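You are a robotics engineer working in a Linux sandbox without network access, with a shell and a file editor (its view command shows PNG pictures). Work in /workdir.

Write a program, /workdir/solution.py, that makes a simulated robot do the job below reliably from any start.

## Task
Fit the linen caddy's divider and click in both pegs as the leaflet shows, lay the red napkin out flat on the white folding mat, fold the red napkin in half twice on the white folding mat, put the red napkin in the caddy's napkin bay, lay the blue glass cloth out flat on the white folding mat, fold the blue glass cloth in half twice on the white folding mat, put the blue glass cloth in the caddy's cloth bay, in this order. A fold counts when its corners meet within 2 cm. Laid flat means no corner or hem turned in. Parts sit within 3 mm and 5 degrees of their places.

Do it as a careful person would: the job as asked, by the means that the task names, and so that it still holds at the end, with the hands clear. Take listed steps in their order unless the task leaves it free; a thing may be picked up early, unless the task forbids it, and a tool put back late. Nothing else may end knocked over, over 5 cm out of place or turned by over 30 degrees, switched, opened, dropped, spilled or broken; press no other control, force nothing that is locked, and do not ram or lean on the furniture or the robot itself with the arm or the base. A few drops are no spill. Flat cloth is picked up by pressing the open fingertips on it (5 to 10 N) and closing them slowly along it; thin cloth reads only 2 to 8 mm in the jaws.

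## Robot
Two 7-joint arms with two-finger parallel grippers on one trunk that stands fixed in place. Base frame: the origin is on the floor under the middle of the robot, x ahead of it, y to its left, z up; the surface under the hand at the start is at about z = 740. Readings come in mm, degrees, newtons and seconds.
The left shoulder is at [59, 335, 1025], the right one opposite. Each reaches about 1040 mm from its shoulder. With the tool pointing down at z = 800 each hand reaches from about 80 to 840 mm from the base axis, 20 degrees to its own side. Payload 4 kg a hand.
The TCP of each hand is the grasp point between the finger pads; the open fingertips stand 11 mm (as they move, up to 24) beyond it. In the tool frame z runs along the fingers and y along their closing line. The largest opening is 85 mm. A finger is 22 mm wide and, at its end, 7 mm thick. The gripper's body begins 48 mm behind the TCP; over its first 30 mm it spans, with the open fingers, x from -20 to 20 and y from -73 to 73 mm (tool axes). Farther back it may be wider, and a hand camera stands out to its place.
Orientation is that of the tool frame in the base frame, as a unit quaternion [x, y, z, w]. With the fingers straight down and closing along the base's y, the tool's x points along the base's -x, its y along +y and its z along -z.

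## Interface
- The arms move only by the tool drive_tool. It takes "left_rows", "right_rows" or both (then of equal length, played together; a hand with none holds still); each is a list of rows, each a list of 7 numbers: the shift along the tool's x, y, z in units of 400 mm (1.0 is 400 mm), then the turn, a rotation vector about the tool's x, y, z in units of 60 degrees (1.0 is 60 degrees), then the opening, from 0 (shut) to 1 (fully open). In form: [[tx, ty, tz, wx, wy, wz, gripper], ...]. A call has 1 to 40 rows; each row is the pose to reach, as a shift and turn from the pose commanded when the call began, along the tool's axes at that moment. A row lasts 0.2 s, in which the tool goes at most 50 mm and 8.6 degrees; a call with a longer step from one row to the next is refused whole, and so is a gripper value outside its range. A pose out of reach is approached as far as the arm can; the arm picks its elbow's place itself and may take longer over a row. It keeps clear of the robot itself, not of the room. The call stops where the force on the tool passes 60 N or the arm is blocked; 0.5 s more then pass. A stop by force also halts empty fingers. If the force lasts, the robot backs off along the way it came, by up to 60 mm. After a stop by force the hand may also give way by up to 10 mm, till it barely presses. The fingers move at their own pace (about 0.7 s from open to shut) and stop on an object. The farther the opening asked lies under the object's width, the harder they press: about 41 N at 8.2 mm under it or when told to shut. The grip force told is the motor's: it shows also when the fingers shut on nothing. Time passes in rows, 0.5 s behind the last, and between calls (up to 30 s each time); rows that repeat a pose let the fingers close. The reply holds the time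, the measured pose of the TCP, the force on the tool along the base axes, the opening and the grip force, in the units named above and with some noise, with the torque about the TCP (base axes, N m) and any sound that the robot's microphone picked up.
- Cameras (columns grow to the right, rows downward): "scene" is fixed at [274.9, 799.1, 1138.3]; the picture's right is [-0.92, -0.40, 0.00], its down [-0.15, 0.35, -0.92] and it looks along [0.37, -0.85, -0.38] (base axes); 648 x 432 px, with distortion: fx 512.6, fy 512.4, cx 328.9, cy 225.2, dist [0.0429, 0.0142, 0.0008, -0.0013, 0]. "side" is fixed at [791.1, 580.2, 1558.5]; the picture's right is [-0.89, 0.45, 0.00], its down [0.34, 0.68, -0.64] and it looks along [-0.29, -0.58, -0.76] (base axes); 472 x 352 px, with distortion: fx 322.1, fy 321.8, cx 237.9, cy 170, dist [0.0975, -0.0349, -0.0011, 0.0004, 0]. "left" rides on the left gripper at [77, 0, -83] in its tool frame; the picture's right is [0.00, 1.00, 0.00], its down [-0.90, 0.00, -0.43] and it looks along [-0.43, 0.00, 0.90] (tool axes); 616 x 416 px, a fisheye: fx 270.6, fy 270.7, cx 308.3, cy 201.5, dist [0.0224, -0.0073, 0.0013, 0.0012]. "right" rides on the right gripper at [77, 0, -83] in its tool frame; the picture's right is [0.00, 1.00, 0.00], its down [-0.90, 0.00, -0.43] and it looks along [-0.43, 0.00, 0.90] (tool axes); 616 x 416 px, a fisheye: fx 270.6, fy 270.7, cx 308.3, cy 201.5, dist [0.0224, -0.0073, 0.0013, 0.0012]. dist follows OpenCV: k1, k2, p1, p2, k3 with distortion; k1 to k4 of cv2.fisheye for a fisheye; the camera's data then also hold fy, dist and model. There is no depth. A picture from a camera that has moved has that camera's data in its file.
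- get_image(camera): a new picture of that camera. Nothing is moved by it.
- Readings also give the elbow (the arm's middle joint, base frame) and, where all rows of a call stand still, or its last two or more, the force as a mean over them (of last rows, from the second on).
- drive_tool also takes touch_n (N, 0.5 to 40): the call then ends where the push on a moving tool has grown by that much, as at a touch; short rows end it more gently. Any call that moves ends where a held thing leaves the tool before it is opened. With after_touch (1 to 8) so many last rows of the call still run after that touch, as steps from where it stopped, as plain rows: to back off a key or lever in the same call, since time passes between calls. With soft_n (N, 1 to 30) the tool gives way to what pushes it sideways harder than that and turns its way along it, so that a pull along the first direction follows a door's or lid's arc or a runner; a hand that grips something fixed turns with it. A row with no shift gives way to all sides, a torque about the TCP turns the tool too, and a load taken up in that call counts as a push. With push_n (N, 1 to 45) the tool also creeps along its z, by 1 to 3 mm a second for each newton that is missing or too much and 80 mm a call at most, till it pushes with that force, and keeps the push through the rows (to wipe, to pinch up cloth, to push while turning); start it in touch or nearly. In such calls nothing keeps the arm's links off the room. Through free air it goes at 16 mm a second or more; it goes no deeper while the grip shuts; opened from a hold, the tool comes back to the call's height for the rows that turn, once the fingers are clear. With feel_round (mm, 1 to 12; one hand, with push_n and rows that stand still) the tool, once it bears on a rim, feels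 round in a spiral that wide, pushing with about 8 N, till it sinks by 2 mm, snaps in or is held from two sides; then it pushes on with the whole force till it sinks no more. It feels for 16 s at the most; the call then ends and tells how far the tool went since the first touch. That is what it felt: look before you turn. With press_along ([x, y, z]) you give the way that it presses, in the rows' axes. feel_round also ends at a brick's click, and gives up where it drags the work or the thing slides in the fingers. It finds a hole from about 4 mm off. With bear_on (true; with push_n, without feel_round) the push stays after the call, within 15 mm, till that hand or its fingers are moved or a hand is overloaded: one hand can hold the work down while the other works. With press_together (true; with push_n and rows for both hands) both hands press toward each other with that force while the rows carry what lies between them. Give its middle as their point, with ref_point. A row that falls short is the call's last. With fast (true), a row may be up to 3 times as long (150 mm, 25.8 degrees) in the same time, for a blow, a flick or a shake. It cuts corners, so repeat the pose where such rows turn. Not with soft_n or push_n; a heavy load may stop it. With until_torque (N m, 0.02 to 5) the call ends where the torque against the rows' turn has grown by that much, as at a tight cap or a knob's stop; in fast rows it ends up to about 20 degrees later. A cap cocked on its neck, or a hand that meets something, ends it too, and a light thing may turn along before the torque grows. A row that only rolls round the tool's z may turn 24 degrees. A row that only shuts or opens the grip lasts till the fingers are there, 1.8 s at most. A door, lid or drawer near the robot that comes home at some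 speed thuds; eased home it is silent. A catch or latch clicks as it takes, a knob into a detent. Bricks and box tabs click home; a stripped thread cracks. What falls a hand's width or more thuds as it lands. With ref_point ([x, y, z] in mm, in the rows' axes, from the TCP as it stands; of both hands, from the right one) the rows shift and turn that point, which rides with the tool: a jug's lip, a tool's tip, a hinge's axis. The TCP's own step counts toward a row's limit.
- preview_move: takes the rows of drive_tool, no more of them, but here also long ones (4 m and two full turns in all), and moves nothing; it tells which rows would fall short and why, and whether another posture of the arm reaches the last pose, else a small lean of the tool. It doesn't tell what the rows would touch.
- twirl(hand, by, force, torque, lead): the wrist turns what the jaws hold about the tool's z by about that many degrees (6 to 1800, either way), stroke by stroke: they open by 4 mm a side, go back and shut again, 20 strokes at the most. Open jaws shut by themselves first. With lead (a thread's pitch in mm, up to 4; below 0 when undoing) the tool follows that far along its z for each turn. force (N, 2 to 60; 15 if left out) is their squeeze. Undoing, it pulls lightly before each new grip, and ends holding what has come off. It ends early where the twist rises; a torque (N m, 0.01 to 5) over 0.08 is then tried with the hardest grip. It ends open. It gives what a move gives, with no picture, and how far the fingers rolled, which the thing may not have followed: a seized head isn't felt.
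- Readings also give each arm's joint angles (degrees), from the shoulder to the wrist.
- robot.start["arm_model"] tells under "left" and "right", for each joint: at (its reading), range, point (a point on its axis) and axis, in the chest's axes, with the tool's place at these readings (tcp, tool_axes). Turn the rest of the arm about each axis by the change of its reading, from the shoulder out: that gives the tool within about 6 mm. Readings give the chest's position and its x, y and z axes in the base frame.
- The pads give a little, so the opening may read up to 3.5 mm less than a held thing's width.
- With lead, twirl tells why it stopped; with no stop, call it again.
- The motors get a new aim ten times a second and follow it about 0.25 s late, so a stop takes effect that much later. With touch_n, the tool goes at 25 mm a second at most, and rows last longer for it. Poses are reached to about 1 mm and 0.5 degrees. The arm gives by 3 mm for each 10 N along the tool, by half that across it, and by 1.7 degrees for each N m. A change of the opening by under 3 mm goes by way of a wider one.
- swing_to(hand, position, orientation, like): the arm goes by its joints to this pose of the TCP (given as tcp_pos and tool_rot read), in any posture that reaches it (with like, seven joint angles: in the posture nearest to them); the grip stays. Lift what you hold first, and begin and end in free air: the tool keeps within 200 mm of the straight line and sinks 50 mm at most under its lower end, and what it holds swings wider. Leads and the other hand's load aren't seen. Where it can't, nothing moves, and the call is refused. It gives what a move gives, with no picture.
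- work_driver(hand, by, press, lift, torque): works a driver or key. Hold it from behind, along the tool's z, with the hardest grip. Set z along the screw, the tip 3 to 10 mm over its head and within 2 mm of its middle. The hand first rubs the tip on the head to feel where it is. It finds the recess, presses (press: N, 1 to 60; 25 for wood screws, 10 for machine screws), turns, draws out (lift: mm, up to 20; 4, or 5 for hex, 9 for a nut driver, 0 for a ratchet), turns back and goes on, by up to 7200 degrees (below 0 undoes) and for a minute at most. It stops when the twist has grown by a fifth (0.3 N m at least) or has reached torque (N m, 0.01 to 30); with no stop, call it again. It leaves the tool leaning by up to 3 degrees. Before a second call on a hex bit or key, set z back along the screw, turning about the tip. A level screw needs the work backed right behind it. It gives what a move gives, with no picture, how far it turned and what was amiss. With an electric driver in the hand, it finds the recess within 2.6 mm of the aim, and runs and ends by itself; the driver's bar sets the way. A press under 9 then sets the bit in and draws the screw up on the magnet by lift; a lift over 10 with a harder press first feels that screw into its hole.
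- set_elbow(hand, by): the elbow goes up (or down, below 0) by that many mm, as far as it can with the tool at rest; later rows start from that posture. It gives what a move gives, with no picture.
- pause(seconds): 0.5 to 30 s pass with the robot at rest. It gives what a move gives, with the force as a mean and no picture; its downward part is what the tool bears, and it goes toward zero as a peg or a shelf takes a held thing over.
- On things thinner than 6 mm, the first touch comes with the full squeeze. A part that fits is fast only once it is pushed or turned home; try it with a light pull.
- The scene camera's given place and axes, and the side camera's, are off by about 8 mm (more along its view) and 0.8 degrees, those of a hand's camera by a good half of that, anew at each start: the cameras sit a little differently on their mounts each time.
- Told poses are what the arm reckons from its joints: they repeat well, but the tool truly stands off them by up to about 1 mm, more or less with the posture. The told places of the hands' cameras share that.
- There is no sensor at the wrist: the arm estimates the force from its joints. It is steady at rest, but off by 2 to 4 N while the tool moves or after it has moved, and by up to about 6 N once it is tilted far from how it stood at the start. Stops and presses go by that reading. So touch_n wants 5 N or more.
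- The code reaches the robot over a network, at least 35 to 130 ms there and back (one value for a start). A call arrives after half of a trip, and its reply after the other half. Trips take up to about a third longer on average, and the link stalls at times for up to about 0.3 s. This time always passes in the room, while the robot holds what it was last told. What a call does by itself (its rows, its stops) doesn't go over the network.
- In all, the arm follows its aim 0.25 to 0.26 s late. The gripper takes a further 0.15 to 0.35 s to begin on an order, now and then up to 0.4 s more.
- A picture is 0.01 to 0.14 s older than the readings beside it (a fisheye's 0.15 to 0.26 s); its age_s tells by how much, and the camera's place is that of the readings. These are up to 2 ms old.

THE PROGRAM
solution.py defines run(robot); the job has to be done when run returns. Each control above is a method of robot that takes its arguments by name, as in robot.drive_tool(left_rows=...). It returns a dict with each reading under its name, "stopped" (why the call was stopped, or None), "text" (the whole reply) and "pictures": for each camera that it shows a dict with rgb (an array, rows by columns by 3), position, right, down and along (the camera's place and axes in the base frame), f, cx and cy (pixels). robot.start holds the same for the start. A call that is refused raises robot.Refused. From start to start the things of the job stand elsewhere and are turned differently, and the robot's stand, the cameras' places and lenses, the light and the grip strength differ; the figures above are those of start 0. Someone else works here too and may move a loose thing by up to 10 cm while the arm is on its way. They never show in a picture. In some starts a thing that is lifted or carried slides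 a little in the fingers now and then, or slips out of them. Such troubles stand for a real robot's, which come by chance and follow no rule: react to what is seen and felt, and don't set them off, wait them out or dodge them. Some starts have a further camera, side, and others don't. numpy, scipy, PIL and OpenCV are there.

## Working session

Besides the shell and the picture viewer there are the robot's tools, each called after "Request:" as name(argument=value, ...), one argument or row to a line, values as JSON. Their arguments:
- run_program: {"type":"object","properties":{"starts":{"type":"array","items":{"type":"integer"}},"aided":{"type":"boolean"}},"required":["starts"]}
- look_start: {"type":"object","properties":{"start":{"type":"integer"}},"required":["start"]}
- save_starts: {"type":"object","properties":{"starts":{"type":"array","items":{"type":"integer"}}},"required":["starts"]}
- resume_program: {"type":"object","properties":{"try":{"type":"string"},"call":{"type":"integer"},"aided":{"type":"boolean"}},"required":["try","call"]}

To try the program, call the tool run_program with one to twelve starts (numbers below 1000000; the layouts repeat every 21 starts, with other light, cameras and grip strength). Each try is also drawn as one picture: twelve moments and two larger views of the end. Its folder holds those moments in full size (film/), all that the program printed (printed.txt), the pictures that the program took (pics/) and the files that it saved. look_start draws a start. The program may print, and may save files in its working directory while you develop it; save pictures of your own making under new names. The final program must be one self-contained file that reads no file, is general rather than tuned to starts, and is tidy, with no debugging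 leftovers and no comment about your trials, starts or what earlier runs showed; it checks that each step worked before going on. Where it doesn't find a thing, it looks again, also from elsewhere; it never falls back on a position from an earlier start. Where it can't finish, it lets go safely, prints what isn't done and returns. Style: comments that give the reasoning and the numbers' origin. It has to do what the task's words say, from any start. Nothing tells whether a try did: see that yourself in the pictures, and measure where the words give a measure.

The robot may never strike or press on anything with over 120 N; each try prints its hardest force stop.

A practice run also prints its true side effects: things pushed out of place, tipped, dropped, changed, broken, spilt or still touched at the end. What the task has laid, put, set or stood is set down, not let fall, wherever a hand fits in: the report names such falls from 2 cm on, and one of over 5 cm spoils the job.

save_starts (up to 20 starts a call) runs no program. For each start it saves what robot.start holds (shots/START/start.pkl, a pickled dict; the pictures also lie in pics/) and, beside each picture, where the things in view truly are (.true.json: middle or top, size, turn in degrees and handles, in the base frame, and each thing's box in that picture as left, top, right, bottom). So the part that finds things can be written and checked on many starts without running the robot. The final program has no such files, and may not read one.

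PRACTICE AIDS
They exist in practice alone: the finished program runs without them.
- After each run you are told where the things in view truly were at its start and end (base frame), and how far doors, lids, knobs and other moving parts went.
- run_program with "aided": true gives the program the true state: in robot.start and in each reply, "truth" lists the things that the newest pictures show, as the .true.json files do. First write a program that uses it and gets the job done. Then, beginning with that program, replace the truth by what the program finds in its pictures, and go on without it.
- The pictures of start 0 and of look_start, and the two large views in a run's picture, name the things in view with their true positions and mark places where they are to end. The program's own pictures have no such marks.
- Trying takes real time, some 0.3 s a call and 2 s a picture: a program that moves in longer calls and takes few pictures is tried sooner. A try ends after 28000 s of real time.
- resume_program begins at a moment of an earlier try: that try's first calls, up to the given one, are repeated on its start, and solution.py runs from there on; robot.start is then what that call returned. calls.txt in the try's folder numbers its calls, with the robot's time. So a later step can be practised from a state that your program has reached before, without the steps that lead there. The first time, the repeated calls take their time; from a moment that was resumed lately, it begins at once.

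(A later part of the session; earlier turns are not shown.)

```bash
cd /workdir; wc src/*; cat dev/mk.sh; cat dev/devhead* | head -80; grep -n "P\[\|P\.get" src/*
```

```text
   119    572   3991 src/10_geometry.py
   388   2665  21270 src/20_motion.py
   172   1141   9319 src/30_eyes.py
   208   1689  11947 src/40_find.py
    96    489   4422 src/50_bench.py
   105    632   5431 src/70_outline.py
   278   2333  16528 src/75_hands.py
    68    520   3805 src/78_touch.py
   415   3009  23007 src/79_parts.py
   295   2516  17567 src/80_cloth.py
   293   2356  17135 src/85_fold.py
    74    630   4491 src/88_stow.py
    73    327   3088 src/90_main.py
  2584  18879 142001 total
#!/bin/bash
# mk.sh experiment.py -> solution.py (library + dev helpers + experiment); also dev/lib.py
cd /workdir
cat src/[1-9]*.py dev/devhead.py > dev/lib.py
[ -n "$1" ] && cat dev/lib.py "$1" > solution.py && python3 -m py_compile solution.py
exit 0

# ---- dev helpers
import time, os, sys, json, pickle
np.set_printoptions(precision=1, suppress=True, linewidth=200)
def show(b,h,tag=''):
    s=b.state; print(tag,h,'t',s['time_s'],'p',s[h+'_tcp_pos'],'F',s[h+'_contact_force'],'o',s[h+'_opening'],'gf',s[h+'_grasp_force'],'q',np.round(s[h+'_joint angles']).astype(int).tolist(), ('STOP '+s['stopped'][:90]) if s['stopped'] else '')
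def truth(b,name):
    for t in b.state.get('truth',[]):
        if t['name']==name: return t
def T(b,N,tag=''):
    t=truth(b,N); print(tag,'t=%.1f'%b.state['time_s'],t and (np.array(t['own_corners']).astype(int).tolist(),t['lies_open'],t['top_z']))
def loadpic(f):
    c={k:(np.array(v) if isinstance(v,list) else v) for k,v in json.load(open(f.replace('.png','.json'))).items()}
    c['rgb']=cv2.imread(f)[...,::-1].copy(); return c
def ortho(c,x0,x1,y0,y1,z,res=1.0):
    xs=np.arange(x1,x0,-res); ys=np.arange(y1,y0,-res); X,Y=np.meshgrid(xs,ys,indexing='ij')
    uv=project(c,np.stack([X,Y,np.full_like(X,z)],-1)).astype(np.float32)
    return cv2.remap(c['rgb'],uv[...,0],uv[...,1],cv2.INTER_CUBIC)
_logf=None
def log(*a):
    global _logf
    if _logf is None: _logf=open('log.txt','w')
    _logf.write(' '.join(str(x) for x in a)+'\n'); _logf.flush()
_print=print
print=log
def tool_of(c):
    F=camera_axes(c); M=np.array([[0,1,0],[-.9,0,-.43],[-.43,0,.9]]).T; M/=np.linalg.norm(M,axis=0); R=F@np.linalg.inv(M); return c['position']-R@[77,0,-83],R
def loadhand(f,err=None,g=85):
    c=loadpic(f); p,R=tool_of(c)
    if err is not None: c=remounted(c,err)
    c['free']=free_pixels(c,p,R,g); return c
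_mounts={}
def tool_at(c,s,h):
    if (s,h) not in _mounts:
        st=pickle.load(open('/workdir/shots/%d/start.pkl'%s,'rb')); c0=st['pictures'][h]; R=Rotation.from_quat(st[h+'_tool_rot']).as_matrix()
        _mounts[s,h]=(R.T@(np.array(c0['position'])-st[h+'_tcp_pos']),R.T@camera_axes(c0),st[h+'_opening'])
    t,M,g=_mounts[s,h]; R=Rotation.from_matrix(camera_axes(c)@np.linalg.inv(M)).as_matrix(); return c['position']-R@t,R,g
def probe(bench,what,tag=''):
    b=bench.bot
    if 'truth' not in b.state: return
    n={'red':'red marker peg','blue':'blue marker peg','divider':'caddy divider'}[what]
    b.picture('scene'); t=truth(b,n); c=truth(b,'linen caddy')
    print('   TRUTH',tag,what,t and (t['centre'],t['yaw'],t['tilt']),'caddy',c and (c['centre'][:2],c['yaw']))
def log(*a,end='\n'):
    global _logf
    if _logf is None: _logf=open('log.txt','w')
    _logf.write(' '.join(str(x) for x in a)+end); _logf.flush()
print=log
_NAMES={'red':'red napkin','blue':'blue glass cloth'}
_n=[0]; _last={}
def cloth_truth(bench):
    t=truth(bench.bot,_NAMES[bench.colour]) if 'truth' in bench.bot.state else None
    return t
def spreads(c):
    d=lambda i,j:int(np.linalg.norm(c[i]-c[j]))
    return [d(0,1),d(1,2),d(2,3),d(3,0),d(0,2),d(1,3)]
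def cloth_probe(bench,tag):
    t=cloth_truth(bench)
    if t:
        c=np.array(t['own_corners']); print('  TRUTH',tag,'t=%.0f'%bench.bot.state['time_s'],(c-at(bench.mat,742)).astype(int).tolist(),'open',t['lies_open'],'top',int(t['top_z'])-742,'d',spreads(c))
def sketch(bench,colour,cam,outline,target):
    _n[0]+=1; bench.colour=colour
    v=TopView(cam,target,260,744,1.0); im=np.ascontiguousarray(v.rgb[::-1,::-1,::-1])
    px=lambda p:(int(round(519-(p[1]-v.origin[1]))),int(round(519-(p[0]-v.origin[0]))))
    t=cloth_truth(bench)
    if outline is not None:
        for p in outline.rim[::3]: cv2.circle(im,px(p),0,(0,255,0),-1)
    if t:
        for k,p in enumerate(t['own_corners']): cv2.circle(im,px(p),4,(0,255,255),1); cv2.putText(im,'%d:%d'%(k,p[2]-742),(px(p)[0]+5,px(p)[1]),0,0.5,(0,0,0),1)
    cv2.putText(im,'%d t%.0f %s'%(_n[0],bench.bot.state['time_s'],t and t['lies_open']),(5,25),0,0.8,(255,0,255),2)
    _last.update(im=im,px=px,name='look%02d.jpg'%_n[0]); cv2.imwrite(_last['name'],im)
    pickle.dump(dict(colour=colour,rim=outline and outline.rim,truth=t,mat=bench.mat,cam={k:x for k,x in cam.items() if k not in ('red','blue','white','grey','light')},tint=bench.eyes.tint[cam['hand']],target=target),open('look%02d.pkl'%_n[0],'wb'))
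    print('LOOK',_n[0],colour,outline and 'area %.2f box %s whole %s'%(outline.area/CLOTH_SIDES[colour].prod(),length(outline.box-np.roll(outline.box,1,0))[:2],outline.whole)); cloth_probe(bench,'')
def mark(bench,tag,grips,odds):
    t=cloth_truth(bench); near=[]
    for g in grips:
        cv2.arrowedLine(_last['im'],_last['px'](g.edge-g.outside*g.inward),_last['px'](g.edge+(g.width-g.outside)*g.inward),(255,0,255),2)
        if t: d=length((np.array(t['own_corners'])-g.edge)[:,:2]); o=np.array(t['own_corners'])[d.argmin()]-g.edge; near.append(('c%d'%d.argmin(),int(o@g.inward),int(o@np.cross(UP,g.inward)),'z%d'%(o[2]+g.edge[2]-742)))
    cv2.putText(_last['im'],tag,(5,510),0,0.7,(255,0,255),2); cv2.imwrite(_last['name'],_last['im'])
    print(' MOVE',tag,np.round(odds,2).tolist(),near)
src/75_hands.py:200:                   outward, P.get('sweep_pitch', -0.8 - 0.4 * layers), 4, 70, 0, 0.03)
src/75_hands.py:234:                   for h in shares}, push_n=P['ironF'])
src/75_hands.py:242:    start, end = bench.on_mat(10, 135), bench.on_mat(P['drag_x'], -215)
src/80_cloth.py:155:    width = np.interp(chance, (0.5, 0.8, 0.9), (52, 42, P['tipW']))
src/85_fold.py:36:    deeper = pinch(bench, {hand: grip}, poses, P['press2'])
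src/85_fold.py:74:    pinches, spares, (ahead, aside) = P['second'] if second else P['first']
src/85_fold.py:87:        courses = [[pinch_station(bench, grip)] + folding_course(grip, at(end, MAT_TOP + (P['level2'] if second else P['level1'])), along, rolled)
src/88_stow.py:12:    return edge_grip(bench, point + min(offsets[near] @ inward, default=0) * inward, inward, *P['stowgrip'])._replace(care=0.05)
src/88_stow.py:33:        (-135, P['over'], 20, 0), (-60, P['over'], 20, 0), (15, 62, 15, 0), (end, 38, 8, 0), (end, 13, 8, 16))]
```

```bash
cd /workdir; cat src/85_fold* src/88_stow* src/90_main*
```

```text
# ---------------------------------------------------------------- folding
# A corner is named by its `ways`: the outward directions of its two edges, the fold's direction first.

def corner_of(outline, ways):
    """Where the outermost edges within 32 mm of a corner would meet."""
    corner = outline.box[np.argmax(outline.box @ sum(ways))]
    for _ in range(3):
        local = (outline.rim - corner) @ np.transpose(ways)
        corner = corner + sum(way * max(local[(np.abs(local[:, 1 - k] + 16) < 16) & (np.abs(local[:, k]) < 70), k], default=0)
                              for k, way in enumerate(ways))
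    return corner


def corner_grip(bench, outline, ways, width, pitch):
    """A pinch on a corner, along its diagonal. The inner finger must stand still, else it drags the whole cloth."""
    corner, inward = corner_of(outline, ways), -unit(sum(ways))
    near = outline.rim[length(np.cross(outline.rim - corner, inward)) < 11]
    tip = corner + min((near - corner) @ inward, default=0) * inward
    grips = [edge_grip(bench, tip, inward, width - nearer, 9 - nearer, (width - nearer) * np.radians(pitch)) for nearer in range(0, 17, 2)]
    return next((grip for grip in grips if grip.sweep == grip.width), grips[0])


def peeling_course(bench, grip, roll):
    """A pinch on two layers, and a lift that bares the mat below them. Only upright does it catch the lower one."""
    return [pinch_station(bench, grip._replace(care=0.6)),
            Station([at(anchor(grip) + 30 * grip.inward, MAT_TOP + 40)], grip.inward, -8, 0.29, 0, roll)]


def peel(bench, colour, hand, grip, poses, least):
    """Carry out a peeling course. Returns what pinch() does, or None if a layer stayed behind and the other was laid back.

    So it is too if the jaws read less than `least`: the lower layer would slide out on the way."""
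    bot = bench.bot
    deeper = pinch(bench, {hand: grip}, poses, P['press2'])
    firm = bot.holding(hand, least)
    bot.go({hand: poses[hand][1:2]}, step=25, rest=2)
    below = grip.edge + grid(np.arange(12, 29, 2), np.arange(-4, 5, 2)) @ np.array([grip.inward, np.cross(UP, grip.inward)])
    cam = bench.eyes.look(hand)
    seen = shown(cam, colour, below)
    print('  left behind? %.2f of %d' % ((seen > 0.5).mean(), np.isfinite(seen).sum()), (seen.reshape(9, 5) > 0.5).sum(1), in_jaws(bench, [hand]))  #DEV
    if firm and (seen > 0.5).mean() < 0.12:
        return deeper
    place, axes, _ = poses[hand][0]
    place = place + (grip.sweep - grip.width / 2 + deeper[hand]) * grip.inward
    bot.go({hand: [(place + 20 * UP + 10 * grip.inward, axes, None), (place + 7 * UP, axes, None)]}, step=25, rest=1)
    release(bench, {hand: -grip.inward}, wipe=10)
    return None


def folding_course(grip, end, way, roll):
    """From above a pinch over to `end`, where the corner points along `way`."""
    start, swing = at(anchor(grip), MAT_TOP), wrap(bearing(way) - bearing(grip.inward))
    # The arc stays a tenth inside the half circle about the crease, so the lower half isn't lifted.
    return [Station([start + (end - start) * s + np.sin(np.pi * s) ** 0.8 * 0.45 * length(end - start) * UP],
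                    turn(UP, s * swing) @ grip.inward, 20 * s * s - 3, 0.29, 0, roll)
            for s in np.arange(1, 8) / 8] + [release_station(end, way, 20, wipe=10)._replace(roll=roll * (abs(roll) > 12) / 2)]


def halved(outline, way):
    """The outline that a fold along this way should leave. The crease takes 15 mm."""
    side = np.cross(UP, way)
    ring = [corner_of(outline, (way, sign * side)) for sign in (1, -1)]
    ring += [(corner_of(outline, (way, sign * side)) + corner_of(outline, (-way, sign * side))) / 2 + 7 * way for sign in (-1, 1)]
    return Outline(np.concatenate([np.linspace(ring[k - 1], ring[k], 100, endpoint=False) for k in range(4)]), True)


def fold_options(bench, outline, way, side, second, wider=0, enough=0):
    """The ways to share a fold between the hands, as (cost, grips, poses, ways at the end), until one costs less than `enough`.

    The first grip is the one toward `side`, which for the second fold is the open side."""
    sides = np.outer((1, -1), side)
    pinches, spares, (ahead, aside) = P['second'] if second else P['first']
    grips = [corner_grip(bench, outline, (-way, each), width + more, pitch) for each, (width, pitch), more in zip(sides, pinches, (wider, 0))]
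    ways = unit(way + sides)
    # What lies outside the inner finger is tucked up in the jaws, and comes down again when they open.
    tucks = [grip.width - grip.outside - spare for grip, spare in zip(grips, spares)]
    ends = np.array([corner_of(outline, (way, each)) for each in sides]) - np.array(tucks)[:, None] * ways + ahead * way + aside * side
    # The cloth between the hands doesn't stretch.
    excess = unit(ends[1] - ends[0]) * max(length(ends[1] - ends[0]) - length(anchor(grips[1]) - anchor(grips[0])) - 8, 0)
    ends += np.outer((0, -1) if second else (0.5, -0.5), excess)
    options = []
    # Half a cloth apart, the hands are too wide to stand upright. They roll away from each other, or one gives way.
    for *rolls, room in ((12, 12, 28), (22, 22, 23), (36, 0, 22), (0, 36, 22), (48, -12, 18), (32, 32, 16)) if second else ((0, 0, 28),):
        rolls = rolls * np.cross(way, sides)[:, 2]
        courses = [[pinch_station(bench, grip)] + folding_course(grip, at(end, MAT_TOP + (P['level2'] if second else P['level1'])), along, rolled)
                   for grip, end, along, rolled in zip(grips, ends, ways, rolls)]
        if second:
            # The open corner is taken first. Beside the crease one layer brings the other along, so that hand may lean.
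            peeling = peeling_course(bench, grips[0], rolls[0] + 6 * np.cross(way, side)[2])
            courses[0][:2] = peeling + peeling[1:]
            courses[1][0] = courses[1][0]._replace(care=0.03)
        for hands in itertools.permutations(HANDS):
            taken = dict(zip(hands, grips))
            if (taken['left'].edge - taken['right'].edge)[1] > -60:
                cost, poses = plan(bench, dict(zip(hands, courses)), facing_away(taken) if second else None, room=room)
                if second and poses:
                    place, axes, _ = poses[hands[1]][0]
                    place = place - 70 * side + 25 * UP
                    poses[hands[1]].insert(0, (place, bench.bot.arm[hands[1]].eased([place, place + 48 * UP], axes), None))
                # A fold needs the whole sweep, to catch every layer and to keep the cloth in its place.
                options.append((cost + 28 - room + 0.3 * np.abs(rolls).max() + 30 * sum(grip.sweep < grip.width for grip in grips), taken, poses, dict(zip(hands, ways))))
        if min(option[0] for option in options) < enough:
            break
    return options


def fold(bench, colour, outline, way, side, second, wider=0):
    """Carry two corners over to the other two. The result is False if a layer stayed behind and nothing was folded."""
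    bot, options = bench.bot, fold_options(bench, outline, way, side, second, wider, 30)
    print('  fold options', [(np.round(o[0]).item(), ''.join(h[0] for h in o[1])) for o in options], round(bearing(way)))  #DEV
    _, grips, poses, ways = first_in_reach(bench, options, 300)
    mark(bench, 'fold', list(grips.values()), [g.sweep for g in grips.values()])  #DEV
    layers(bench, grips, way)  #DEV
    if second:
        one, other = grips
        # Two layers that are well caught read 1.9 mm or more. The widest pinch is the last, and has to do.
        deeper = peel(bench, colour, one, grips[one], poses, 1.75 if wider < 18 else 0)
        if deeper is None:
            return False
        deeper.update(pinch(bench, {other: grips[other]}, {other: poses[other][1:]}))
    else:
        deeper = pinch(bench, grips, poses)
    bot.go({h: [(place - deeper[h] * ways[h], axes, None) for place, axes, _ in poses[h][1 + second:]] for h in grips}, step=25, rest=1)
    print('  over pitch %s lean %s' % ([round(np.degrees(np.arcsin(-bot.axes(h)[:, 2] @ ways[h]))) for h in grips], [round(lean_of(bot.axes(h))) for h in grips]), in_jaws(bench, grips))  #DEV
    stack(bench, 'held')  #DEV
    release(bench, ways, wipe=10)
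    stack(bench, 'laid')  #DEV
    return True


def second_way(bench, outline, first):
    """The easier direction for the second fold, as (cost, way)."""
    ways = []
    # After a fold toward the right, the crease faces the caddy and the cloth needn't be turned round.
    for sign, extra in ((-1, 0), (1, 25)):
        way = sign * bench.mat_axes[:, 1]
        ways.append((extra + min(option[0] for option in fold_options(bench, outline, way, first, True, enough=60)), way))
        print('   ways', round(bearing(first)), round(bearing(way)), np.round(ways[-1][0]))  #DEV
        if ways[0][0] < 70:
            break
    return min(ways, key=lambda way: way[0])


def fold_ways(bench, outline):
    """The directions of the two folds that the arms find easiest. Toward the robot, the corners end away from the holder."""
    x, y = bench.mat_axes.T[:2]
    plans = []
    for first, extra in ((-x, 0), (x, 15)):
        cost, second = second_way(bench, halved(outline, first), first)
        plans.append((cost + extra + min(option[0] for option in fold_options(bench, outline, first, y, False)), first, second))
        if plans[0][0] < 105:
            break
    return min(plans, key=lambda plan: plan[0])[1:]


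def turn_down(bench, corners, layers):
    """Smooth the tips of some corners, given as (place, ways), of a cloth with so many layers."""
    smooth(bench, [(corner - 64 * unit(sum(ways)), unit(sum(ways))) for corner, ways in corners], layers)


def edges_at(cam, colour, corner, ways):
    """How far out each of a corner's two edges lies, along its last 45 mm."""
    steps = np.arange(-70, 35, 0.5)
    patch = np.nan_to_num(shown(cam, colour, corner + steps[:, None, None] * ways[0] + steps[:, None] * ways[1]), nan=1) > 0.5
    patch = cv2.morphologyEx(patch.astype(np.uint8), cv2.MORPH_CLOSE, cv2.getStructuringElement(cv2.MORPH_ELLIPSE, (25, 25)))
    return np.array([each[steps > -32][:, (steps > -45) & (steps < -5)].sum(0) / 2 - 32 for each in (patch, patch.T)])


def draw_out(bench, colour, corner, ways, least, most, back=0):
    """Draw the upper layers out at a corner, by `least` to `most` mm along each of its ways, and then `back`.

    The layers look alike, but the outline starts to follow the finger when the upper ones reach it.
    Tells for each way whether it did."""
    bot, outward, options = bench.bot, unit(sum(ways)), []
    point = corner - 48 * ways[0] - 40 * ways[1]
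    point = at(point, bench.floor(point) + 3)
    for hand, veer in itertools.product(HANDS, (0, -45, 45, -90, 90)):
        # The camera stands over the corner.
        station = Station([point, point + 30 * outward], turn(UP, veer - 90) @ outward, 0, 0.6, 2, 0, 0.02)
        cost, poses = plan(bench, {hand: [station]}, {hand: (1,)})
        options.append((cost + 0.003 * veer ** 2, hand, poses[hand][0][1]))
    cost, hand, axes = min(options, key=lambda option: option[0])
    if cost > 150:
        raise Unreached('no fingertip gets there')

    def slide(path):
        bot.drive({hand: [(each, axes, 0) for each in path]}, push_n=FINGER_PUSH)
        return edges_at(bench.eyes.look(hand), colour, corner, ways)

    place, reached = touching(point, axes), np.zeros(2, bool)
    approach(bench, {hand: (place, axes)})
    first = edges = slide([place + rise * UP for rise in (16, 7, 7, 7, 7)])
    for gone in np.arange(0, max(most), 3.5):
        going = (gone < least) | (gone < most) & ~reached
        if going.any():
            before, edges = edges, slide([bot.place(hand) + step * going @ np.array(ways) for step in (2, 3.5, 3.5)])
            # The lower layers creep along too, but by a quarter of the finger's way at the most.
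            lately, wholly = (ndimage.median_filter(edges - then, (1, 15)).max(1) for then in (before, first))
            reached |= (lately >= 2.4) | (wholly >= 4.4)
            stack(bench, 'draw %s %s grown %s %s' % (hand[0], ((bot.place(hand) - place) @ np.transpose(ways)).round(), wholly, lately))  #DEV
    if back:
        bot.drive({hand: [(bot.place(hand) - share * back * ways[0], axes, 0) for share in (0.3, 0.7, 1, 1)]}, push_n=FINGER_PUSH)
    lift_off(bench, [hand])
    stack(bench, 'drawn')  #DEV
    return reached


def overhangs(bench, colour, bases, tag):
    """The outline, and how far it has grown past the lower layer's corners, given as (place, ways), along each of their ways."""
    outline = see_cloth(bench, colour, np.mean([base - 70 * sum(ways) for base, ways in bases], 0))
    report(bench, tag, outline)  #DEV
    overs = np.array([np.array(ways) @ (corner_of(outline, ways) - base) for base, ways in bases])
    print('   overs', overs.round().tolist())  #DEV
    if overs.max() > 45 or overs.min() < -15:
        raise Setback('the cloth has shifted')
    return outline, overs


def align(bench, colour, bases):
    """Bring the upper half's corners over the lower half's. Returns the outline and the most that it still sticks out.

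    They are wanted 3 mm short, since the second fold rolls the upper half outward."""
    (outline, overs), placed = overhangs(bench, colour, bases, 'ONCE'), np.zeros(2, bool)
    for attempt in range(4):
        # What the upper half sticks out at one end, it falls short at the other. It is wanted 12 mm toward
        # the first end, since it gains that much at the other on the inside of the second crease.
        excess = overs[0, 1] - overs[1, 1] - 12
        aside = excess * (abs(excess) > 6 + 2 * attempt) * bases[0][1][1]
        proud = overs[:, 0] > 8
        # Pushed toward the crease, the cloth springs back by about 4 mm.
        shifts = [-aside - (over[0] + 4) * out * ways[0] for over, out, (_, ways) in zip(overs, proud, bases)]
        if length(np.array(shifts)).max() > 4 and (attempt != 2 or placed.all()):
            nudge(bench, [(at(corner_of(outline, ways) - 34 * sum(ways), MAT_TOP), shift) for (_, ways), shift in zip(bases, shifts)
                          if length(shift) > 4], bases[0][1][0], FINGER_PUSH)
            placed |= proud
        elif placed.all():
            break
        else:
            # A corner that doesn't stick out may be short by any amount. It shows once it is 8 mm out.
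            for base, ways in itertools.compress(bases, ~placed):
                if not draw_out(bench, colour, base, ways, (0, 0), (45, 0), back=11)[0]:
                    raise Setback('a corner has fallen short')
            placed[:] = True
        outline, overs = overhangs(bench, colour, bases, 'ONCE')
    return outline, overs.max()


def align_four(bench, colour, base, ways):
    """Bring the upper two of four layers over the lower two's corner `base`. Returns the outline."""
    turn_down(bench, [(base, ways)], 4)
    stack(bench, 'smoothed')  #DEV
    outline, (over,) = overhangs(bench, colour, [(base, ways)], 'TWICE')
    # A curled tip lies some millimetres inside the outline, so that may stick out a little.
    short = over < (9, 7)
    for _ in range(2):
        proud = over > (13, 11)
        if proud.any():
            nudge(bench, [(at(base - 30 * sum(ways), MAT_TOP + 3), -((over - 5) * proud) @ np.array(ways))], ways[0], FINGER_PUSH)
            outline, (over,) = overhangs(bench, colour, [(base, ways)], 'TWICE')
    if short.any():
        # The top layer has the longest way round the creases and falls shortest, and a finger draws it farthest.
        draw_out(bench, colour, base, ways, short * (10, 6), short * (28, 20))
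        outline, (over,) = overhangs(bench, colour, [(base, ways)], 'TWICE')
    if over.max() > 22 or not is_quarter(outline, colour):
        raise Setback("the corners of the second fold don't meet")
    return outline


def is_quarter(outline, colour):
    """Whether an outline is that of the cloth folded twice: its creases add a little to a quarter."""
    return 0.2 < outline.area / CLOTH_SIDES[colour].prod() < 0.33 and length(outline.box - np.roll(outline.box, 1, 0)).max() < 205


def fold_twice(bench, colour, outline):
    """Returns the folded cloth's outline and the ways of its open corner."""
    first, second = fold_ways(bench, outline)
    bases = [(corner_of(outline, ways), ways) for ways in ((first, second), (first, -second))]
    fold(bench, colour, outline, first, second, False)
    for attempt in range(3):
        turn_down(bench, bases[attempt > 0:], 2)
        stack(bench, 'smoothed')  #DEV
        outline, apart = align(bench, colour, bases)
        checkpoint(bench, 'once')  #DEV
        if apart > 25 or not 0.44 < outline.area / CLOTH_SIDES[colour].prod() < 0.6:
            raise Setback("the corners of the first fold don't meet")
        second = second_way(bench, outline, first)[1]
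        ways = second, first
        base = corner_of(outline, ways)
        if fold(bench, colour, outline, second, first, True, 9 * attempt):
            return align_four(bench, colour, base, ways), ways
    raise Setback('the fingers catch only one layer')


# ---------------------------------------------------------------- into the bay

def crease_grip(bench, outline, ways):
    """A wide pinch on the last crease, which holds all four layers. Wider, it would draw them apart."""
    ends = [corner_of(outline, (-ways[0], sign * ways[1])) for sign in (1, -1)]
    point, inward = np.mean(ends, 0), np.cross(UP, unit(ends[1] - ends[0]))
    inward, offsets = inward * np.sign(inward @ ways[0]), outline.rim - point
    # The outer finger has to clear whatever sticks out most across its width.
    near = (length(np.cross(offsets, inward)) < 12) & (length(offsets) < 40)
    return edge_grip(bench, point + min(offsets[near] @ inward, default=0) * inward, inward, *P['stowgrip'])._replace(care=0.05)


def stowing_course(bench, bay, grip, middle):
    """Draw the folded cloth by its last crease over the mat, then square over the rim and into the bay.

    It stays low and trails, since a hanging cloth opens like a book. `middle` is where its middle lies."""
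    ahead, start = bench.caddy.y, at(anchor(grip), CADDY_FLOOR)
    bay = bay + (grip.edge - middle) @ np.cross(UP, grip.inward) * np.cross(ahead, UP)
    # Dragged sideways, the cloth turns about a point 85 mm behind the fingers. It does so 160 mm before the wall,
    # which its corners then clear.
    pivot = bay - (BAY_HALF + 160) * ahead
    back = unit(start + 100 * grip.inward - pivot)
    veer, swing = wrap(bearing(back) - bearing(grip.inward)), wrap(bearing(-ahead) - bearing(back))
    # Stations are told along the pinch's inward way, which points back from the way that the cloth goes.
    course = [pinch_station(bench, grip), Station([start + 10 * grip.inward + 55 * UP], grip.inward, -20, 0.29),
              Station([(start + pivot - 85 * back) / 2 + 55 * UP], turn(UP, 0.8 * veer) @ grip.inward, -20, 0.29)]
    course += [Station([pivot - 85 * each + 55 * UP], each, -20, 0.29) for each in turn(UP, np.linspace(0, swing, 5)) @ back]
    # The crease's drooping ends pass over the rim. It stands 21 mm tall in the jaws, and falls 25 mm short of the far wall.
    end = BAY_HALF - 46
    return course + [Station([bay + along * ahead + rise * UP], -ahead, -pitch, 0.6, opening) for along, rise, pitch, opening in (
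        (-135, P['over'], 20, 0), (-60, P['over'], 20, 0), (15, 62, 15, 0), (end, 38, 8, 0), (end, 13, 8, 16))]


def stow(bench, colour, outline, ways):
    """Put the folded cloth in its bay."""
    bot, grip, options = bench.bot, crease_grip(bench, outline, ways), []
    for hand, facing in itertools.product(HANDS, (1, -1)):
        cost, poses = plan(bench, {hand: stowing_course(bench, bench.caddy.bay(colour), grip, outline.middle)}, {hand: (facing,)})
        options.append((cost, {hand: grip}, poses))
    print('  stow options', [round(o[0]) for o in options])  #DEV
    _, grips, poses = first_in_reach(bench, options, 250)
    mark(bench, 'stow', [grip], [grip.sweep])  #DEV
    hand, = grips
    pinch(bench, grips, poses, 8)
    stack(bench, 'gripped')  #DEV
    bot.go({hand: poses[hand][1:]}, step=20, rest=2)
    swing = turn(UP, bearing(-bench.caddy.y) - bearing(grip.inward)); _L['second'], _L['first'] = (swing @ each for each in ways)  #DEV
    stack(bench, 'down')  #DEV
    bot.drive({hand: [(bot.place(hand) - back * bot.axes(hand)[:, 2], bot.axes(hand), 16) for back in (0, 0.3, 0, 0.3, 4, 12, 24, 40, 70)]})


def seen_in_bay(bench, colour):
    """Check that the cloth lies folded in its bay. Edges that lean on a wall seem up to 20 mm farther out than they are."""
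    caddy = bench.caddy
    outline = see_cloth(bench, colour, caddy.bay(colour))
    report(bench, 'STOWED', outline)  #DEV
    if np.abs(caddy.local(outline.rim) - caddy.local(caddy.bay(colour)))[:, :2].max() > BAY_HALF + 22:
        raise Setback('it has not come down inside its bay')
    if not is_quarter(outline, colour):
        raise Setback('it has come unfolded')
    return outline


def draw_back(bench, colour, outline, ways):
    """Dragging leaves the top layer about 17 mm off the open corner. A fingertip draws it back."""
    caddy = bench.caddy
    ways = np.array([-caddy.y, np.cross(*ways)[2] * caddy.x])
    inside = np.minimum(ways @ (corner_of(outline, ways) - caddy.bay(colour)), BAY_HALF - 8) - (48, 40)
    try:
        nudge(bench, [(caddy.bay(colour) + inside @ ways + 3 * UP, 22 * ways[0])], ways[0], FINGER_PUSH)
    except Setback as trouble:
        print('Smoothing the %s cloth in its bay: %s.' % (colour, trouble))


# ---------------------------------------------------------------- the job

def carry_over(bench, colour, outline, ways):
    """Stow the folded cloth. It gets another try while it still lies folded and unturned on the mat."""
    for _ in range(3):
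        try:
            return stow(bench, colour, outline, ways)
        except Setback as trouble:
            print('Carrying the %s cloth: %s.' % (colour, trouble))
            put_down(bench)
        before, outline = outline, see_cloth(bench, colour, bench.mat)
        if not is_quarter(outline, colour) or length(outline.middle - before.middle) > 45:
            break


def put_away(bench, colour):
    """Lay a cloth flat, fold it twice and put it in its bay. Whatever goes wrong, it is laid flat again."""
    around = bench.on_mat(0, -350)
    for _ in range(8):
        if bench.bot.state['time_s'] > PATIENCE:
            break
        try:
            # The caddy is loose, and the hands work close beside it.
            bench.measure_caddy()
            outline = lay_flat(bench, colour, around)
            checkpoint(bench, 'flat'); cs(bench, 'FLAT')  #DEV
            around = bench.mat
            outline, ways = fold_twice(bench, colour, outline)
            bench.measure_caddy()
            carry_over(bench, colour, outline, ways)
            stack(bench, 'free')  #DEV
            bench.measure_caddy()
            around = bench.caddy.bay(colour)
            draw_back(bench, colour, seen_in_bay(bench, colour), ways)
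            return seen_in_bay(bench, colour)
        except Setback as trouble:
            print('The %s cloth needs doing again: %s.' % (colour, trouble))
            _L.clear()  #DEV
            put_down(bench)
    raise Setback('too many tries have failed')


def run(robot):
    bench = Bench(robot)
    steps = [('finding the mat and the caddy', bench.survey),
             ('fitting the divider', lambda: fit_divider(bench)),
             ('clicking in the blue peg', lambda: fit_peg_home(bench, 'blue')),
             ('clicking in the red peg', lambda: fit_peg_home(bench, 'red')),
             ('folding and stowing the napkin', lambda: put_away(bench, 'red')),
             ('folding and stowing the glass cloth', lambda: put_away(bench, 'blue'))]
    while steps:
        try:
            steps[0][1]()
        except Exception as trouble:  # whatever the cause, the hands must still let go
            print(traceback.format_exc())  #DEV
            print('Stopped (%s). Not done: %s.' % (trouble, ', '.join(name for name, _ in steps)))
            break
        print('DONE', steps[0][0], bench.bot.state['time_s'])  #DEV
        steps.pop(0)
    stand_clear(bench)


def stand_clear(bench):
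    """Let go of whatever is still held, and take both hands away from the work."""
    bot = bench.bot
    try:
        if bench.caddy is not None and any(bot.holding(h) for h in HANDS):
            put_down(bench)
        bot.travel({h: bot.parked(h) for h in HANDS})
    except (Setback, bot.api.Refused) as trouble:
        print('The hands could not be parked: %s.' % trouble)
```

```bash
cd /workdir; cp -r src src_v20; tail -5 dev/devhead.py; sed -n 185,250p src/75_hands.py; sed -n 1,30p src/80_cloth.py; sed -n 140,295p src/80_cloth.py
```

```text
P.update(veer=8)
P.update(margin=45, first=(((40, 3.2), (40, 3.2)), (6, 6), (-10, 7)))
P.update(margin=35)
P.update(over=80, stowgrip=(46,7,5))
P.update(first=(((40, 3.2), (40, 3.2)), (6, 6), (-10, 14)))
    return steps[max(blocked.argmax() - 1, 0)] if blocked.any() else wanted


def release(bench, ways, wipe=WIPE):
    """Open while moving on, so that the rear finger stays behind the cloth and then strokes it down."""
    bot = bench.bot
    starts = {h: bot.place(h) for h in ways}
    room = {h: room_ahead(bench, starts[h], bot.axes(h), 16, way, wipe) for h, way in ways.items()}
    bot.drive({h: [(starts[h] + min(ahead, room[h]) * way, bot.axes(h), 16) for ahead in (0, 1, 3, 5, 6, 6)] for h, way in ways.items()})
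    bot.go({h: [(starts[h] + room[h] * way + rise * UP, None, None) for rise in (0, 30)] for h, way in ways.items()}, step=12)


def smoothing_station(bench, pin, outward, layers):
    """The sweeping finger is pitched up enough to pass over the layers without dragging them."""
    return Station([at(pin + along * outward, bench.floor(pin) + 0.3 + LAYER * layers) for along in (4, 35)],
                   outward, P.get('sweep_pitch', -0.8 - 0.4 * layers), 4, 70, 0, 0.03)


def smooth(bench, pins, layers=1):
    """Hold the cloth down with one finger and sweep the other one outward over it, by opening the jaws.

    That turns down what stands up, opens what is turned in on top and draws out ridges, all without
    shifting the cloth. `pins` lists (where the holding finger goes, the way outward); two hands
    work at a time where they can."""
    bot, pins = bench.bot, list(pins)

    def pose(hand, opening, rise):
        station, axes = stations[hand], poses[hand][0][1]
        across = axes[:, 1] * np.sign(axes[:, 1] @ station.way)
        return (station.tips[0] + (opening / 2 - 4) * across - finger_reach(opening) * axes[:, 2]
                + (11 * abs(axes[2, 0]) + rise) * UP, axes)

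    while pins:
        options = []
        for shares in [{h: 0} for h in HANDS] + [dict(zip(HANDS, pair)) for k in range(1, len(pins)) for pair in ((0, k), (k, 0))]:
            if len(shares) == 1 or (pins[shares['left']][0] - pins[shares['right']][0])[1] > 120:
                stations = {h: smoothing_station(bench, *pins[k], layers) for h, k in shares.items()}
                cost, poses = plan(bench, {h: [station] for h, station in stations.items()})
                options.append((cost - 12 * len(shares), shares, stations, poses))
        cost, shares, stations, poses = min(options, key=lambda option: option[0])
        pins = [pin for k, pin in enumerate(pins) if k not in shares.values()]
        if cost > 60:
            print('  smooth skipped', round(cost))  #DEV
            continue
        bot.travel({h: (*pose(h, 8, 30), 8) if h in shares else bot.parked(h) for h in HANDS}, level=830)
        bot.go({h: [(*pose(h, 8, 4), 8)] for h in shares}, step=25, rest=1)
        # The fingers begin a row later than the arm, so they are told a row earlier.
        openings = np.r_[8, 8, 8, np.linspace(8, 70, 13), 70, 70]
        bot.drive({h: [(*pose(h, before, 4 - 0.3 * (k % 2)), opening) for k, (before, opening) in enumerate(zip(openings, openings[1:]))]
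                   for h in shares}, push_n=P['ironF'])
        print('  smoothed', round(cost), [(h[0], 'lean%d' % lean_of(bot.axes(h)), 'z%.1f' % (bot.place(h) - pose(h, 70, 0)[0])[2], bot.opening(h), bot.force(h).round().tolist()) for h in shares], bot.state['stopped'] or '')  #DEV
        bot.go({h: [(bot.place(h) + 30 * UP, None, None)] for h in shares}, step=25)


def drag(bench, hand):
    """Let the cloth hang from one hand and lay it out toward the right, so that a corner trails on the mat."""
    bot = bench.bot
    start, end = bench.on_mat(10, 135), bench.on_mat(P['drag_x'], -215)
    way = unit(end - start)
    # The longest hang is the diagonal, 420 mm.
    course = [Station([start + (end - start) * share + rise * UP], way, 10, 0.1)
              for share, rise in ((0, 420), (0.05, 330), (0.45, 150), (0.86, 45))]
    poses = plan(bench, {hand: course + [release_station(end + 6 * UP, way, 25)]}, leans={hand: 0})[1][hand]
    bot.travel({hand: poses[0]}, rest=2, level=1020)
    bot.raise_elbows([hand])
    bot.go({hand: poses[1:]}, step=35)


# ---------------------------------------------------------------- laying flat

PATIENCE = 3000  # seconds after which no cloth is taken up anew


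def lifting_course(bench, grips, hand):
    """From two pinches straight up, then round and over until the cloth hangs across the mat."""
    tips = {h: anchor(grip) - 4 * grip.inward for h, grip in grips.items()}
    line, middle, grip = tips['left'] - tips['right'], (tips['left'] + tips['right']) / 2, grips[hand]
    swing, square = wrap(bearing(bench.mat_axes[:, 1]) - bearing(line)), unit(np.cross(line, UP))
    # The closing line turns the short way until it is square to the line between the hands.
    ahead, first = 1 if square @ grip.inward > 0 else -1, pinch_station(bench, grip)
    # The hands come up 30 mm closer than they gripped, so that the cloth between them starts slack.
    line = line - 30 * unit(line) * (length(line) > 160)
    return [first._replace(way=ahead * first.way, pitch=ahead * first.pitch),
            Station([at(tips[hand], MAT_TOP + 90)], ahead * grip.inward, 0, 0.19)] + [
        Station([at(middle + moved * (bench.mat - middle) + SIDE[hand] * turn(UP, swung * swing) @ line / 2, MAT_TOP + rise)],
                turn(UP, swung * swing) @ square, 0, 0.1, 0, 28 * SIDE[hand])
        for moved, swung, rise in ((0.3, 0, 200), (0.7, 0.2, 290), (1, 0.6, 320), (1, 1, 320))]


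def laying_course(bench, hand, span, hang, ahead, aside, beyond, splay=45):
    """Lay the hanging cloth down away from the robot, dragging it, until the hands are `ahead` of the mat's middle.

    With `beyond` its hem is first let down past the table's edge, 197 mm before the mat's middle.
    Drawn up over that edge and over the mat's, the trailing tips can't get under the cloth."""
    x, side = bench.mat_axes[:, 0], SIDE[hand]
    if beyond:
            continue
        match = np.interp(min(np.abs(apart + 4 - size)), (14, 35), (1, 0))
        straight = min(outline.waviness(a.index, b.index), outline.waviness(b.index, a.index)) < 16
        # Two neighbouring corners end the search. A corner and a point of its hem bring a neighbour to light.
        neighbours = 0 if apart > size.max() + 20 else 0.35 + 0.4 * match + 0.25 * match * straight
        ending = max(p * q, 0.5 * match * max(p, q)) * neighbours
        opening = max(p, q) * (0.2 + 0.2 * straight + 0.1 * min(apart / 200, 1)) * (apart < size.max() + 20)
        # Taking the same two points again would change little.
        again = trail is not None and all(any(length((v.point - head)[:2]) < 50 for head, _ in trail[0]) for v in (a, b))
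        pairs.append(((ending + (1 - ending) * opening) * (0.25 if again else 1), (a, b), (p, q)))
    return pairs


def vertex_grip(bench, vertex, chance, veer):
    """A fold springs out of the narrow pinch that suits a corner."""
    width = np.interp(chance, (0.5, 0.8, 0.9), (52, 42, P['tipW']))
    return edge_grip(bench, vertex.point, turn(UP, veer) @ vertex.inward, width, 9, width * np.radians(3))


def drag_by_an_edge(bench, outline, trail, missed):
    """Drag the cloth over the mat by its likeliest corner."""
    options = []
    # Where no finger gets round an edge, as in a bay, both come down on the cloth.
    for vertex, chance in [*zip(*corner_odds(outline, trail)), (Vertex(0, outline.middle - 15 * bench.caddy.x, bench.caddy.x, 180), -1)]:
        for hand, veer in itertools.product(HANDS, (0, -30, 30)):
            grip = vertex_grip(bench, vertex, chance, veer)
            cost, poses = plan(bench, {hand: [pinch_station(bench, grip)]})
            cost += 0.1 * abs(veer) + 25 * (hand == 'left') + 40 * (1 - chance)
            options.append((cost + 30 * sum(length(vertex.point - point) < 25 for point in missed), {hand: grip}, poses, chance))
    _, grips, poses, chance = first_in_reach(bench, options)
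    mark(bench, 'drag', list(grips.values()), [chance])  #DEV
    missed += [grip.edge for grip in grips.values()]
    pinch(bench, grips, poses)
    head, way = drag(bench, *grips)
    return [(head, max(chance, 0))], way


def sides(outline, corners):
    """Like promising_pairs(), for a cloth that lies nearly flat."""
    vertices = []
    for corner in corners:
        inward = unit(corners.mean(0) - corner)
        near = outline.rim[length(np.cross(outline.rim - corner, inward)) < 11]
        vertices.append(Vertex(0, corner + ((near - corner) @ inward).min() * inward, inward, 90))
    # A flat tip is thin and slides out of the narrowest pinch, so it is rated a little below certain.
    return [(0.9, (vertices[k - 1], vertices[k]), (0.85, 0.85)) for k in range(4)]


def spread_once(bench, outline, size, pairs, trail, missed):
    """The most promising move that the arms can make. Returns where the hands let go, and their way.

    `missed` lists the points that were gripped since the cloth last changed its shape."""
    best = -np.inf, None
    pairs = [(promise * 0.5 ** sum(length(v.point - point) < 25 for v in pair for point in missed), pair, odds)
             for promise, pair, odds in pairs if length((outline.middle - bench.mat)[:2]) < 200]
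    for promise, pair, odds in sorted(pairs, key=lambda pair: -pair[0])[:6]:
        for veers in [(0, 0)] + list(itertools.product((25, -25), repeat=2)):
            if promise - 0.1 * any(veers) <= max(best[0], 0.12):
                break
            grips = [vertex_grip(bench, *choice) for choice in zip(pair, odds, veers)]
            for cost, taken, poses in pair_plans(bench, grips):
                # A pinch turns a tip under. Only if the cloth is turned over does it come to the top, to be smoothed out.
                merit = promise * (1 if turns_over(taken) else 1 - 0.4 * promise ** 2) - 0.1 * any(veers) - max(cost - 45, 0) / 200
                if cost < 130 and merit > best[0]:
                    best = merit, (taken, poses, size, dict(zip(HANDS, odds if taken['left'] is grips[0] else odds[::-1])))
                    best_cost = cost  #DEV
    if best[1] is None:
        return drag_by_an_edge(bench, outline, trail, missed)
    mark(bench, 'pair %.2f cost %.0f' % (best[0], best_cost), list(best[1][0].values()), list(best[1][3].values()))  #DEV
    missed += [grip.edge for grip in best[1][0].values()]
    # How the cloth is laid down is settled once it hangs.
    if not hover(bench, best[1][0], {h: poses[:6] for h, poses in best[1][1].items()}):
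        raise Setback('the arms would not reach')
    return spread(bench, *best[1])


def flatness(outline, size):
    """None unless the cloth lies open; else its corners, how far short of each it ends, and whether its hems lie well."""
    if outline.area < 0.85 * size.prod():
        return None
    corners, gaps = outline.corners()
    ends = [outline.nearest(corner) for corner in corners]
    waves = max(outline.waviness(ends[k - 1], ends[k]) for k in range(4))
    sides = length(corners - np.roll(corners, 1, 0))
    short = min((np.tile(wanted, 2) - sides for wanted in (size, size[::-1])), key=lambda short: np.abs(short).sum()).max()
    print('  flat? gaps', gaps, 'waves %.0f short %.0f area %.2f' % (waves, short, outline.area / size.prod()))  #DEV
    if gaps.max() > 45 or waves > 35 or short > 45:
        return None
    # A hem that is turned in takes 20 mm or more from the outline, and a blunt corner some of that too.
    return corners, gaps, max(waves - 4, short) < 16 + max(gaps.max() - 10, 0) and outline.area > 0.955 * size.prod()


def square_up(bench, colour, corners):
    """The two nudges that do most to draw a flat cloth into a rectangle on the mat; none if it is one."""
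    local = ((corners - bench.mat) @ bench.mat_axes)[:, :2]
    quarters = np.sign(local - local.mean(0))
    half = min((TAUT_SIDES[colour][::order] / 2 for order in (1, -1)), key=lambda half: np.abs(local - local.mean(0) - quarters * half).sum())
    # Around the cloth, 17 mm of mat are wanted for the outer finger of a pinch.
    play = np.maximum(MAT_HALF - half - 17, 0) + 2
    shifts = np.c_[np.clip(local.mean(0), -play, play) + quarters * half - local, np.zeros(4)] @ bench.mat_axes.T
    print('  square_up', shifts[:, :2].round().astype(int).tolist())  #DEV
    if length(shifts).max() < 9:
        return []
    # Limp cloth follows a pull, whereas a push only wrinkles it.
    outward = unit(corners - corners.mean(0))
    need = 0.5 * length(shifts) + (shifts * outward).sum(1)
    return [(at(corners[k] - 45 * outward[k], MAT_TOP), shifts[k]) for k in np.argsort(-need)[:2]]


def lay_flat(bench, colour, around):
    """Returns the flat cloth's outline."""
    size, trail, missed, smoothed, squared, last, bluntest = CLOTH_SIDES[colour], None, [], 0, 0, None, 11
    for _ in range(40):
        outline = see_cloth(bench, colour, around)
        if last is not None and np.percentile(length(outline.rim[::5, None] - last.rim).min(1), 90) > 22:
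            missed = []
        around, last = outline.middle, outline
        corners, gaps, even = flatness(outline, size) or (None, None, False)
        defects(bench, corners, gaps)  #DEV
        if corners is None and bench.bot.state['time_s'] > PATIENCE:
            break
        try:
            if corners is not None:
                # A tip that is turned in falls 12 mm or more short of its corner, one that stands up about 9.
                blunt = gaps > (-1, bluntest - 3, bluntest)[min(smoothed, 2)]
                pulls = square_up(bench, colour, corners)
                # Beside the caddy, a finger needs room to get round the corner.
                local = ((corners - bench.mat) @ bench.mat_axes)[:, :2]
                on_mat = np.all(np.abs(local) < MAT_HALF + 3) and local[:, 1].max() < MAT_HALF[1] - 8
                if smoothed and even and gaps.max() < 11:
                    # Sliding it into place rounds a corner off without turning it in.
                    bluntest = max(bluntest, 14)
                if blunt.any() and smoothed < 3 and (on_mat or squared >= 3):
                    outward = unit(corners - corners.mean(0))
                    smooth(bench, [(corners[k] - max(62, 2 * gaps[k] + 10) * outward[k], outward[k]) for k in np.flatnonzero(blunt)])
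                    smoothed += 1
                    continue
                # A cloth that covers too little has a hem or a pleat turned in, which no nudge draws out.
                curable = (smoothed < 3 or not blunt.any()) and outline.area > 0.93 * size.prod()
                if pulls and (squared < 3 and curable or squared < 5 and not on_mat):
                    nudge(bench, pulls, bench.mat_axes[:, 0], 8.5)
                    squared += 1
                    continue
                if even and on_mat and gaps.max() < bluntest:
                    return outline
                bluntest += 2
            pairs = promising_pairs(outline, size, trail) if corners is None else sides(outline, corners)
            trail = spread_once(bench, outline, size, pairs, trail, missed)
            around, smoothed, squared = bench.mat, 0, 0
        except Setback as trouble:
            print('Laying out the %s cloth: %s.' % (colour, trouble))
            if any(bench.bot.tips(h)[2] > CADDY_RIM + 30 and bench.bot.asked[h] == 0 for h in HANDS):
                trail, around = None, bench.mat
            smoothed, squared = smoothed + 1, squared + 1
            put_down(bench)
    raise Setback("the %s cloth won't lie flat" % colour)
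```

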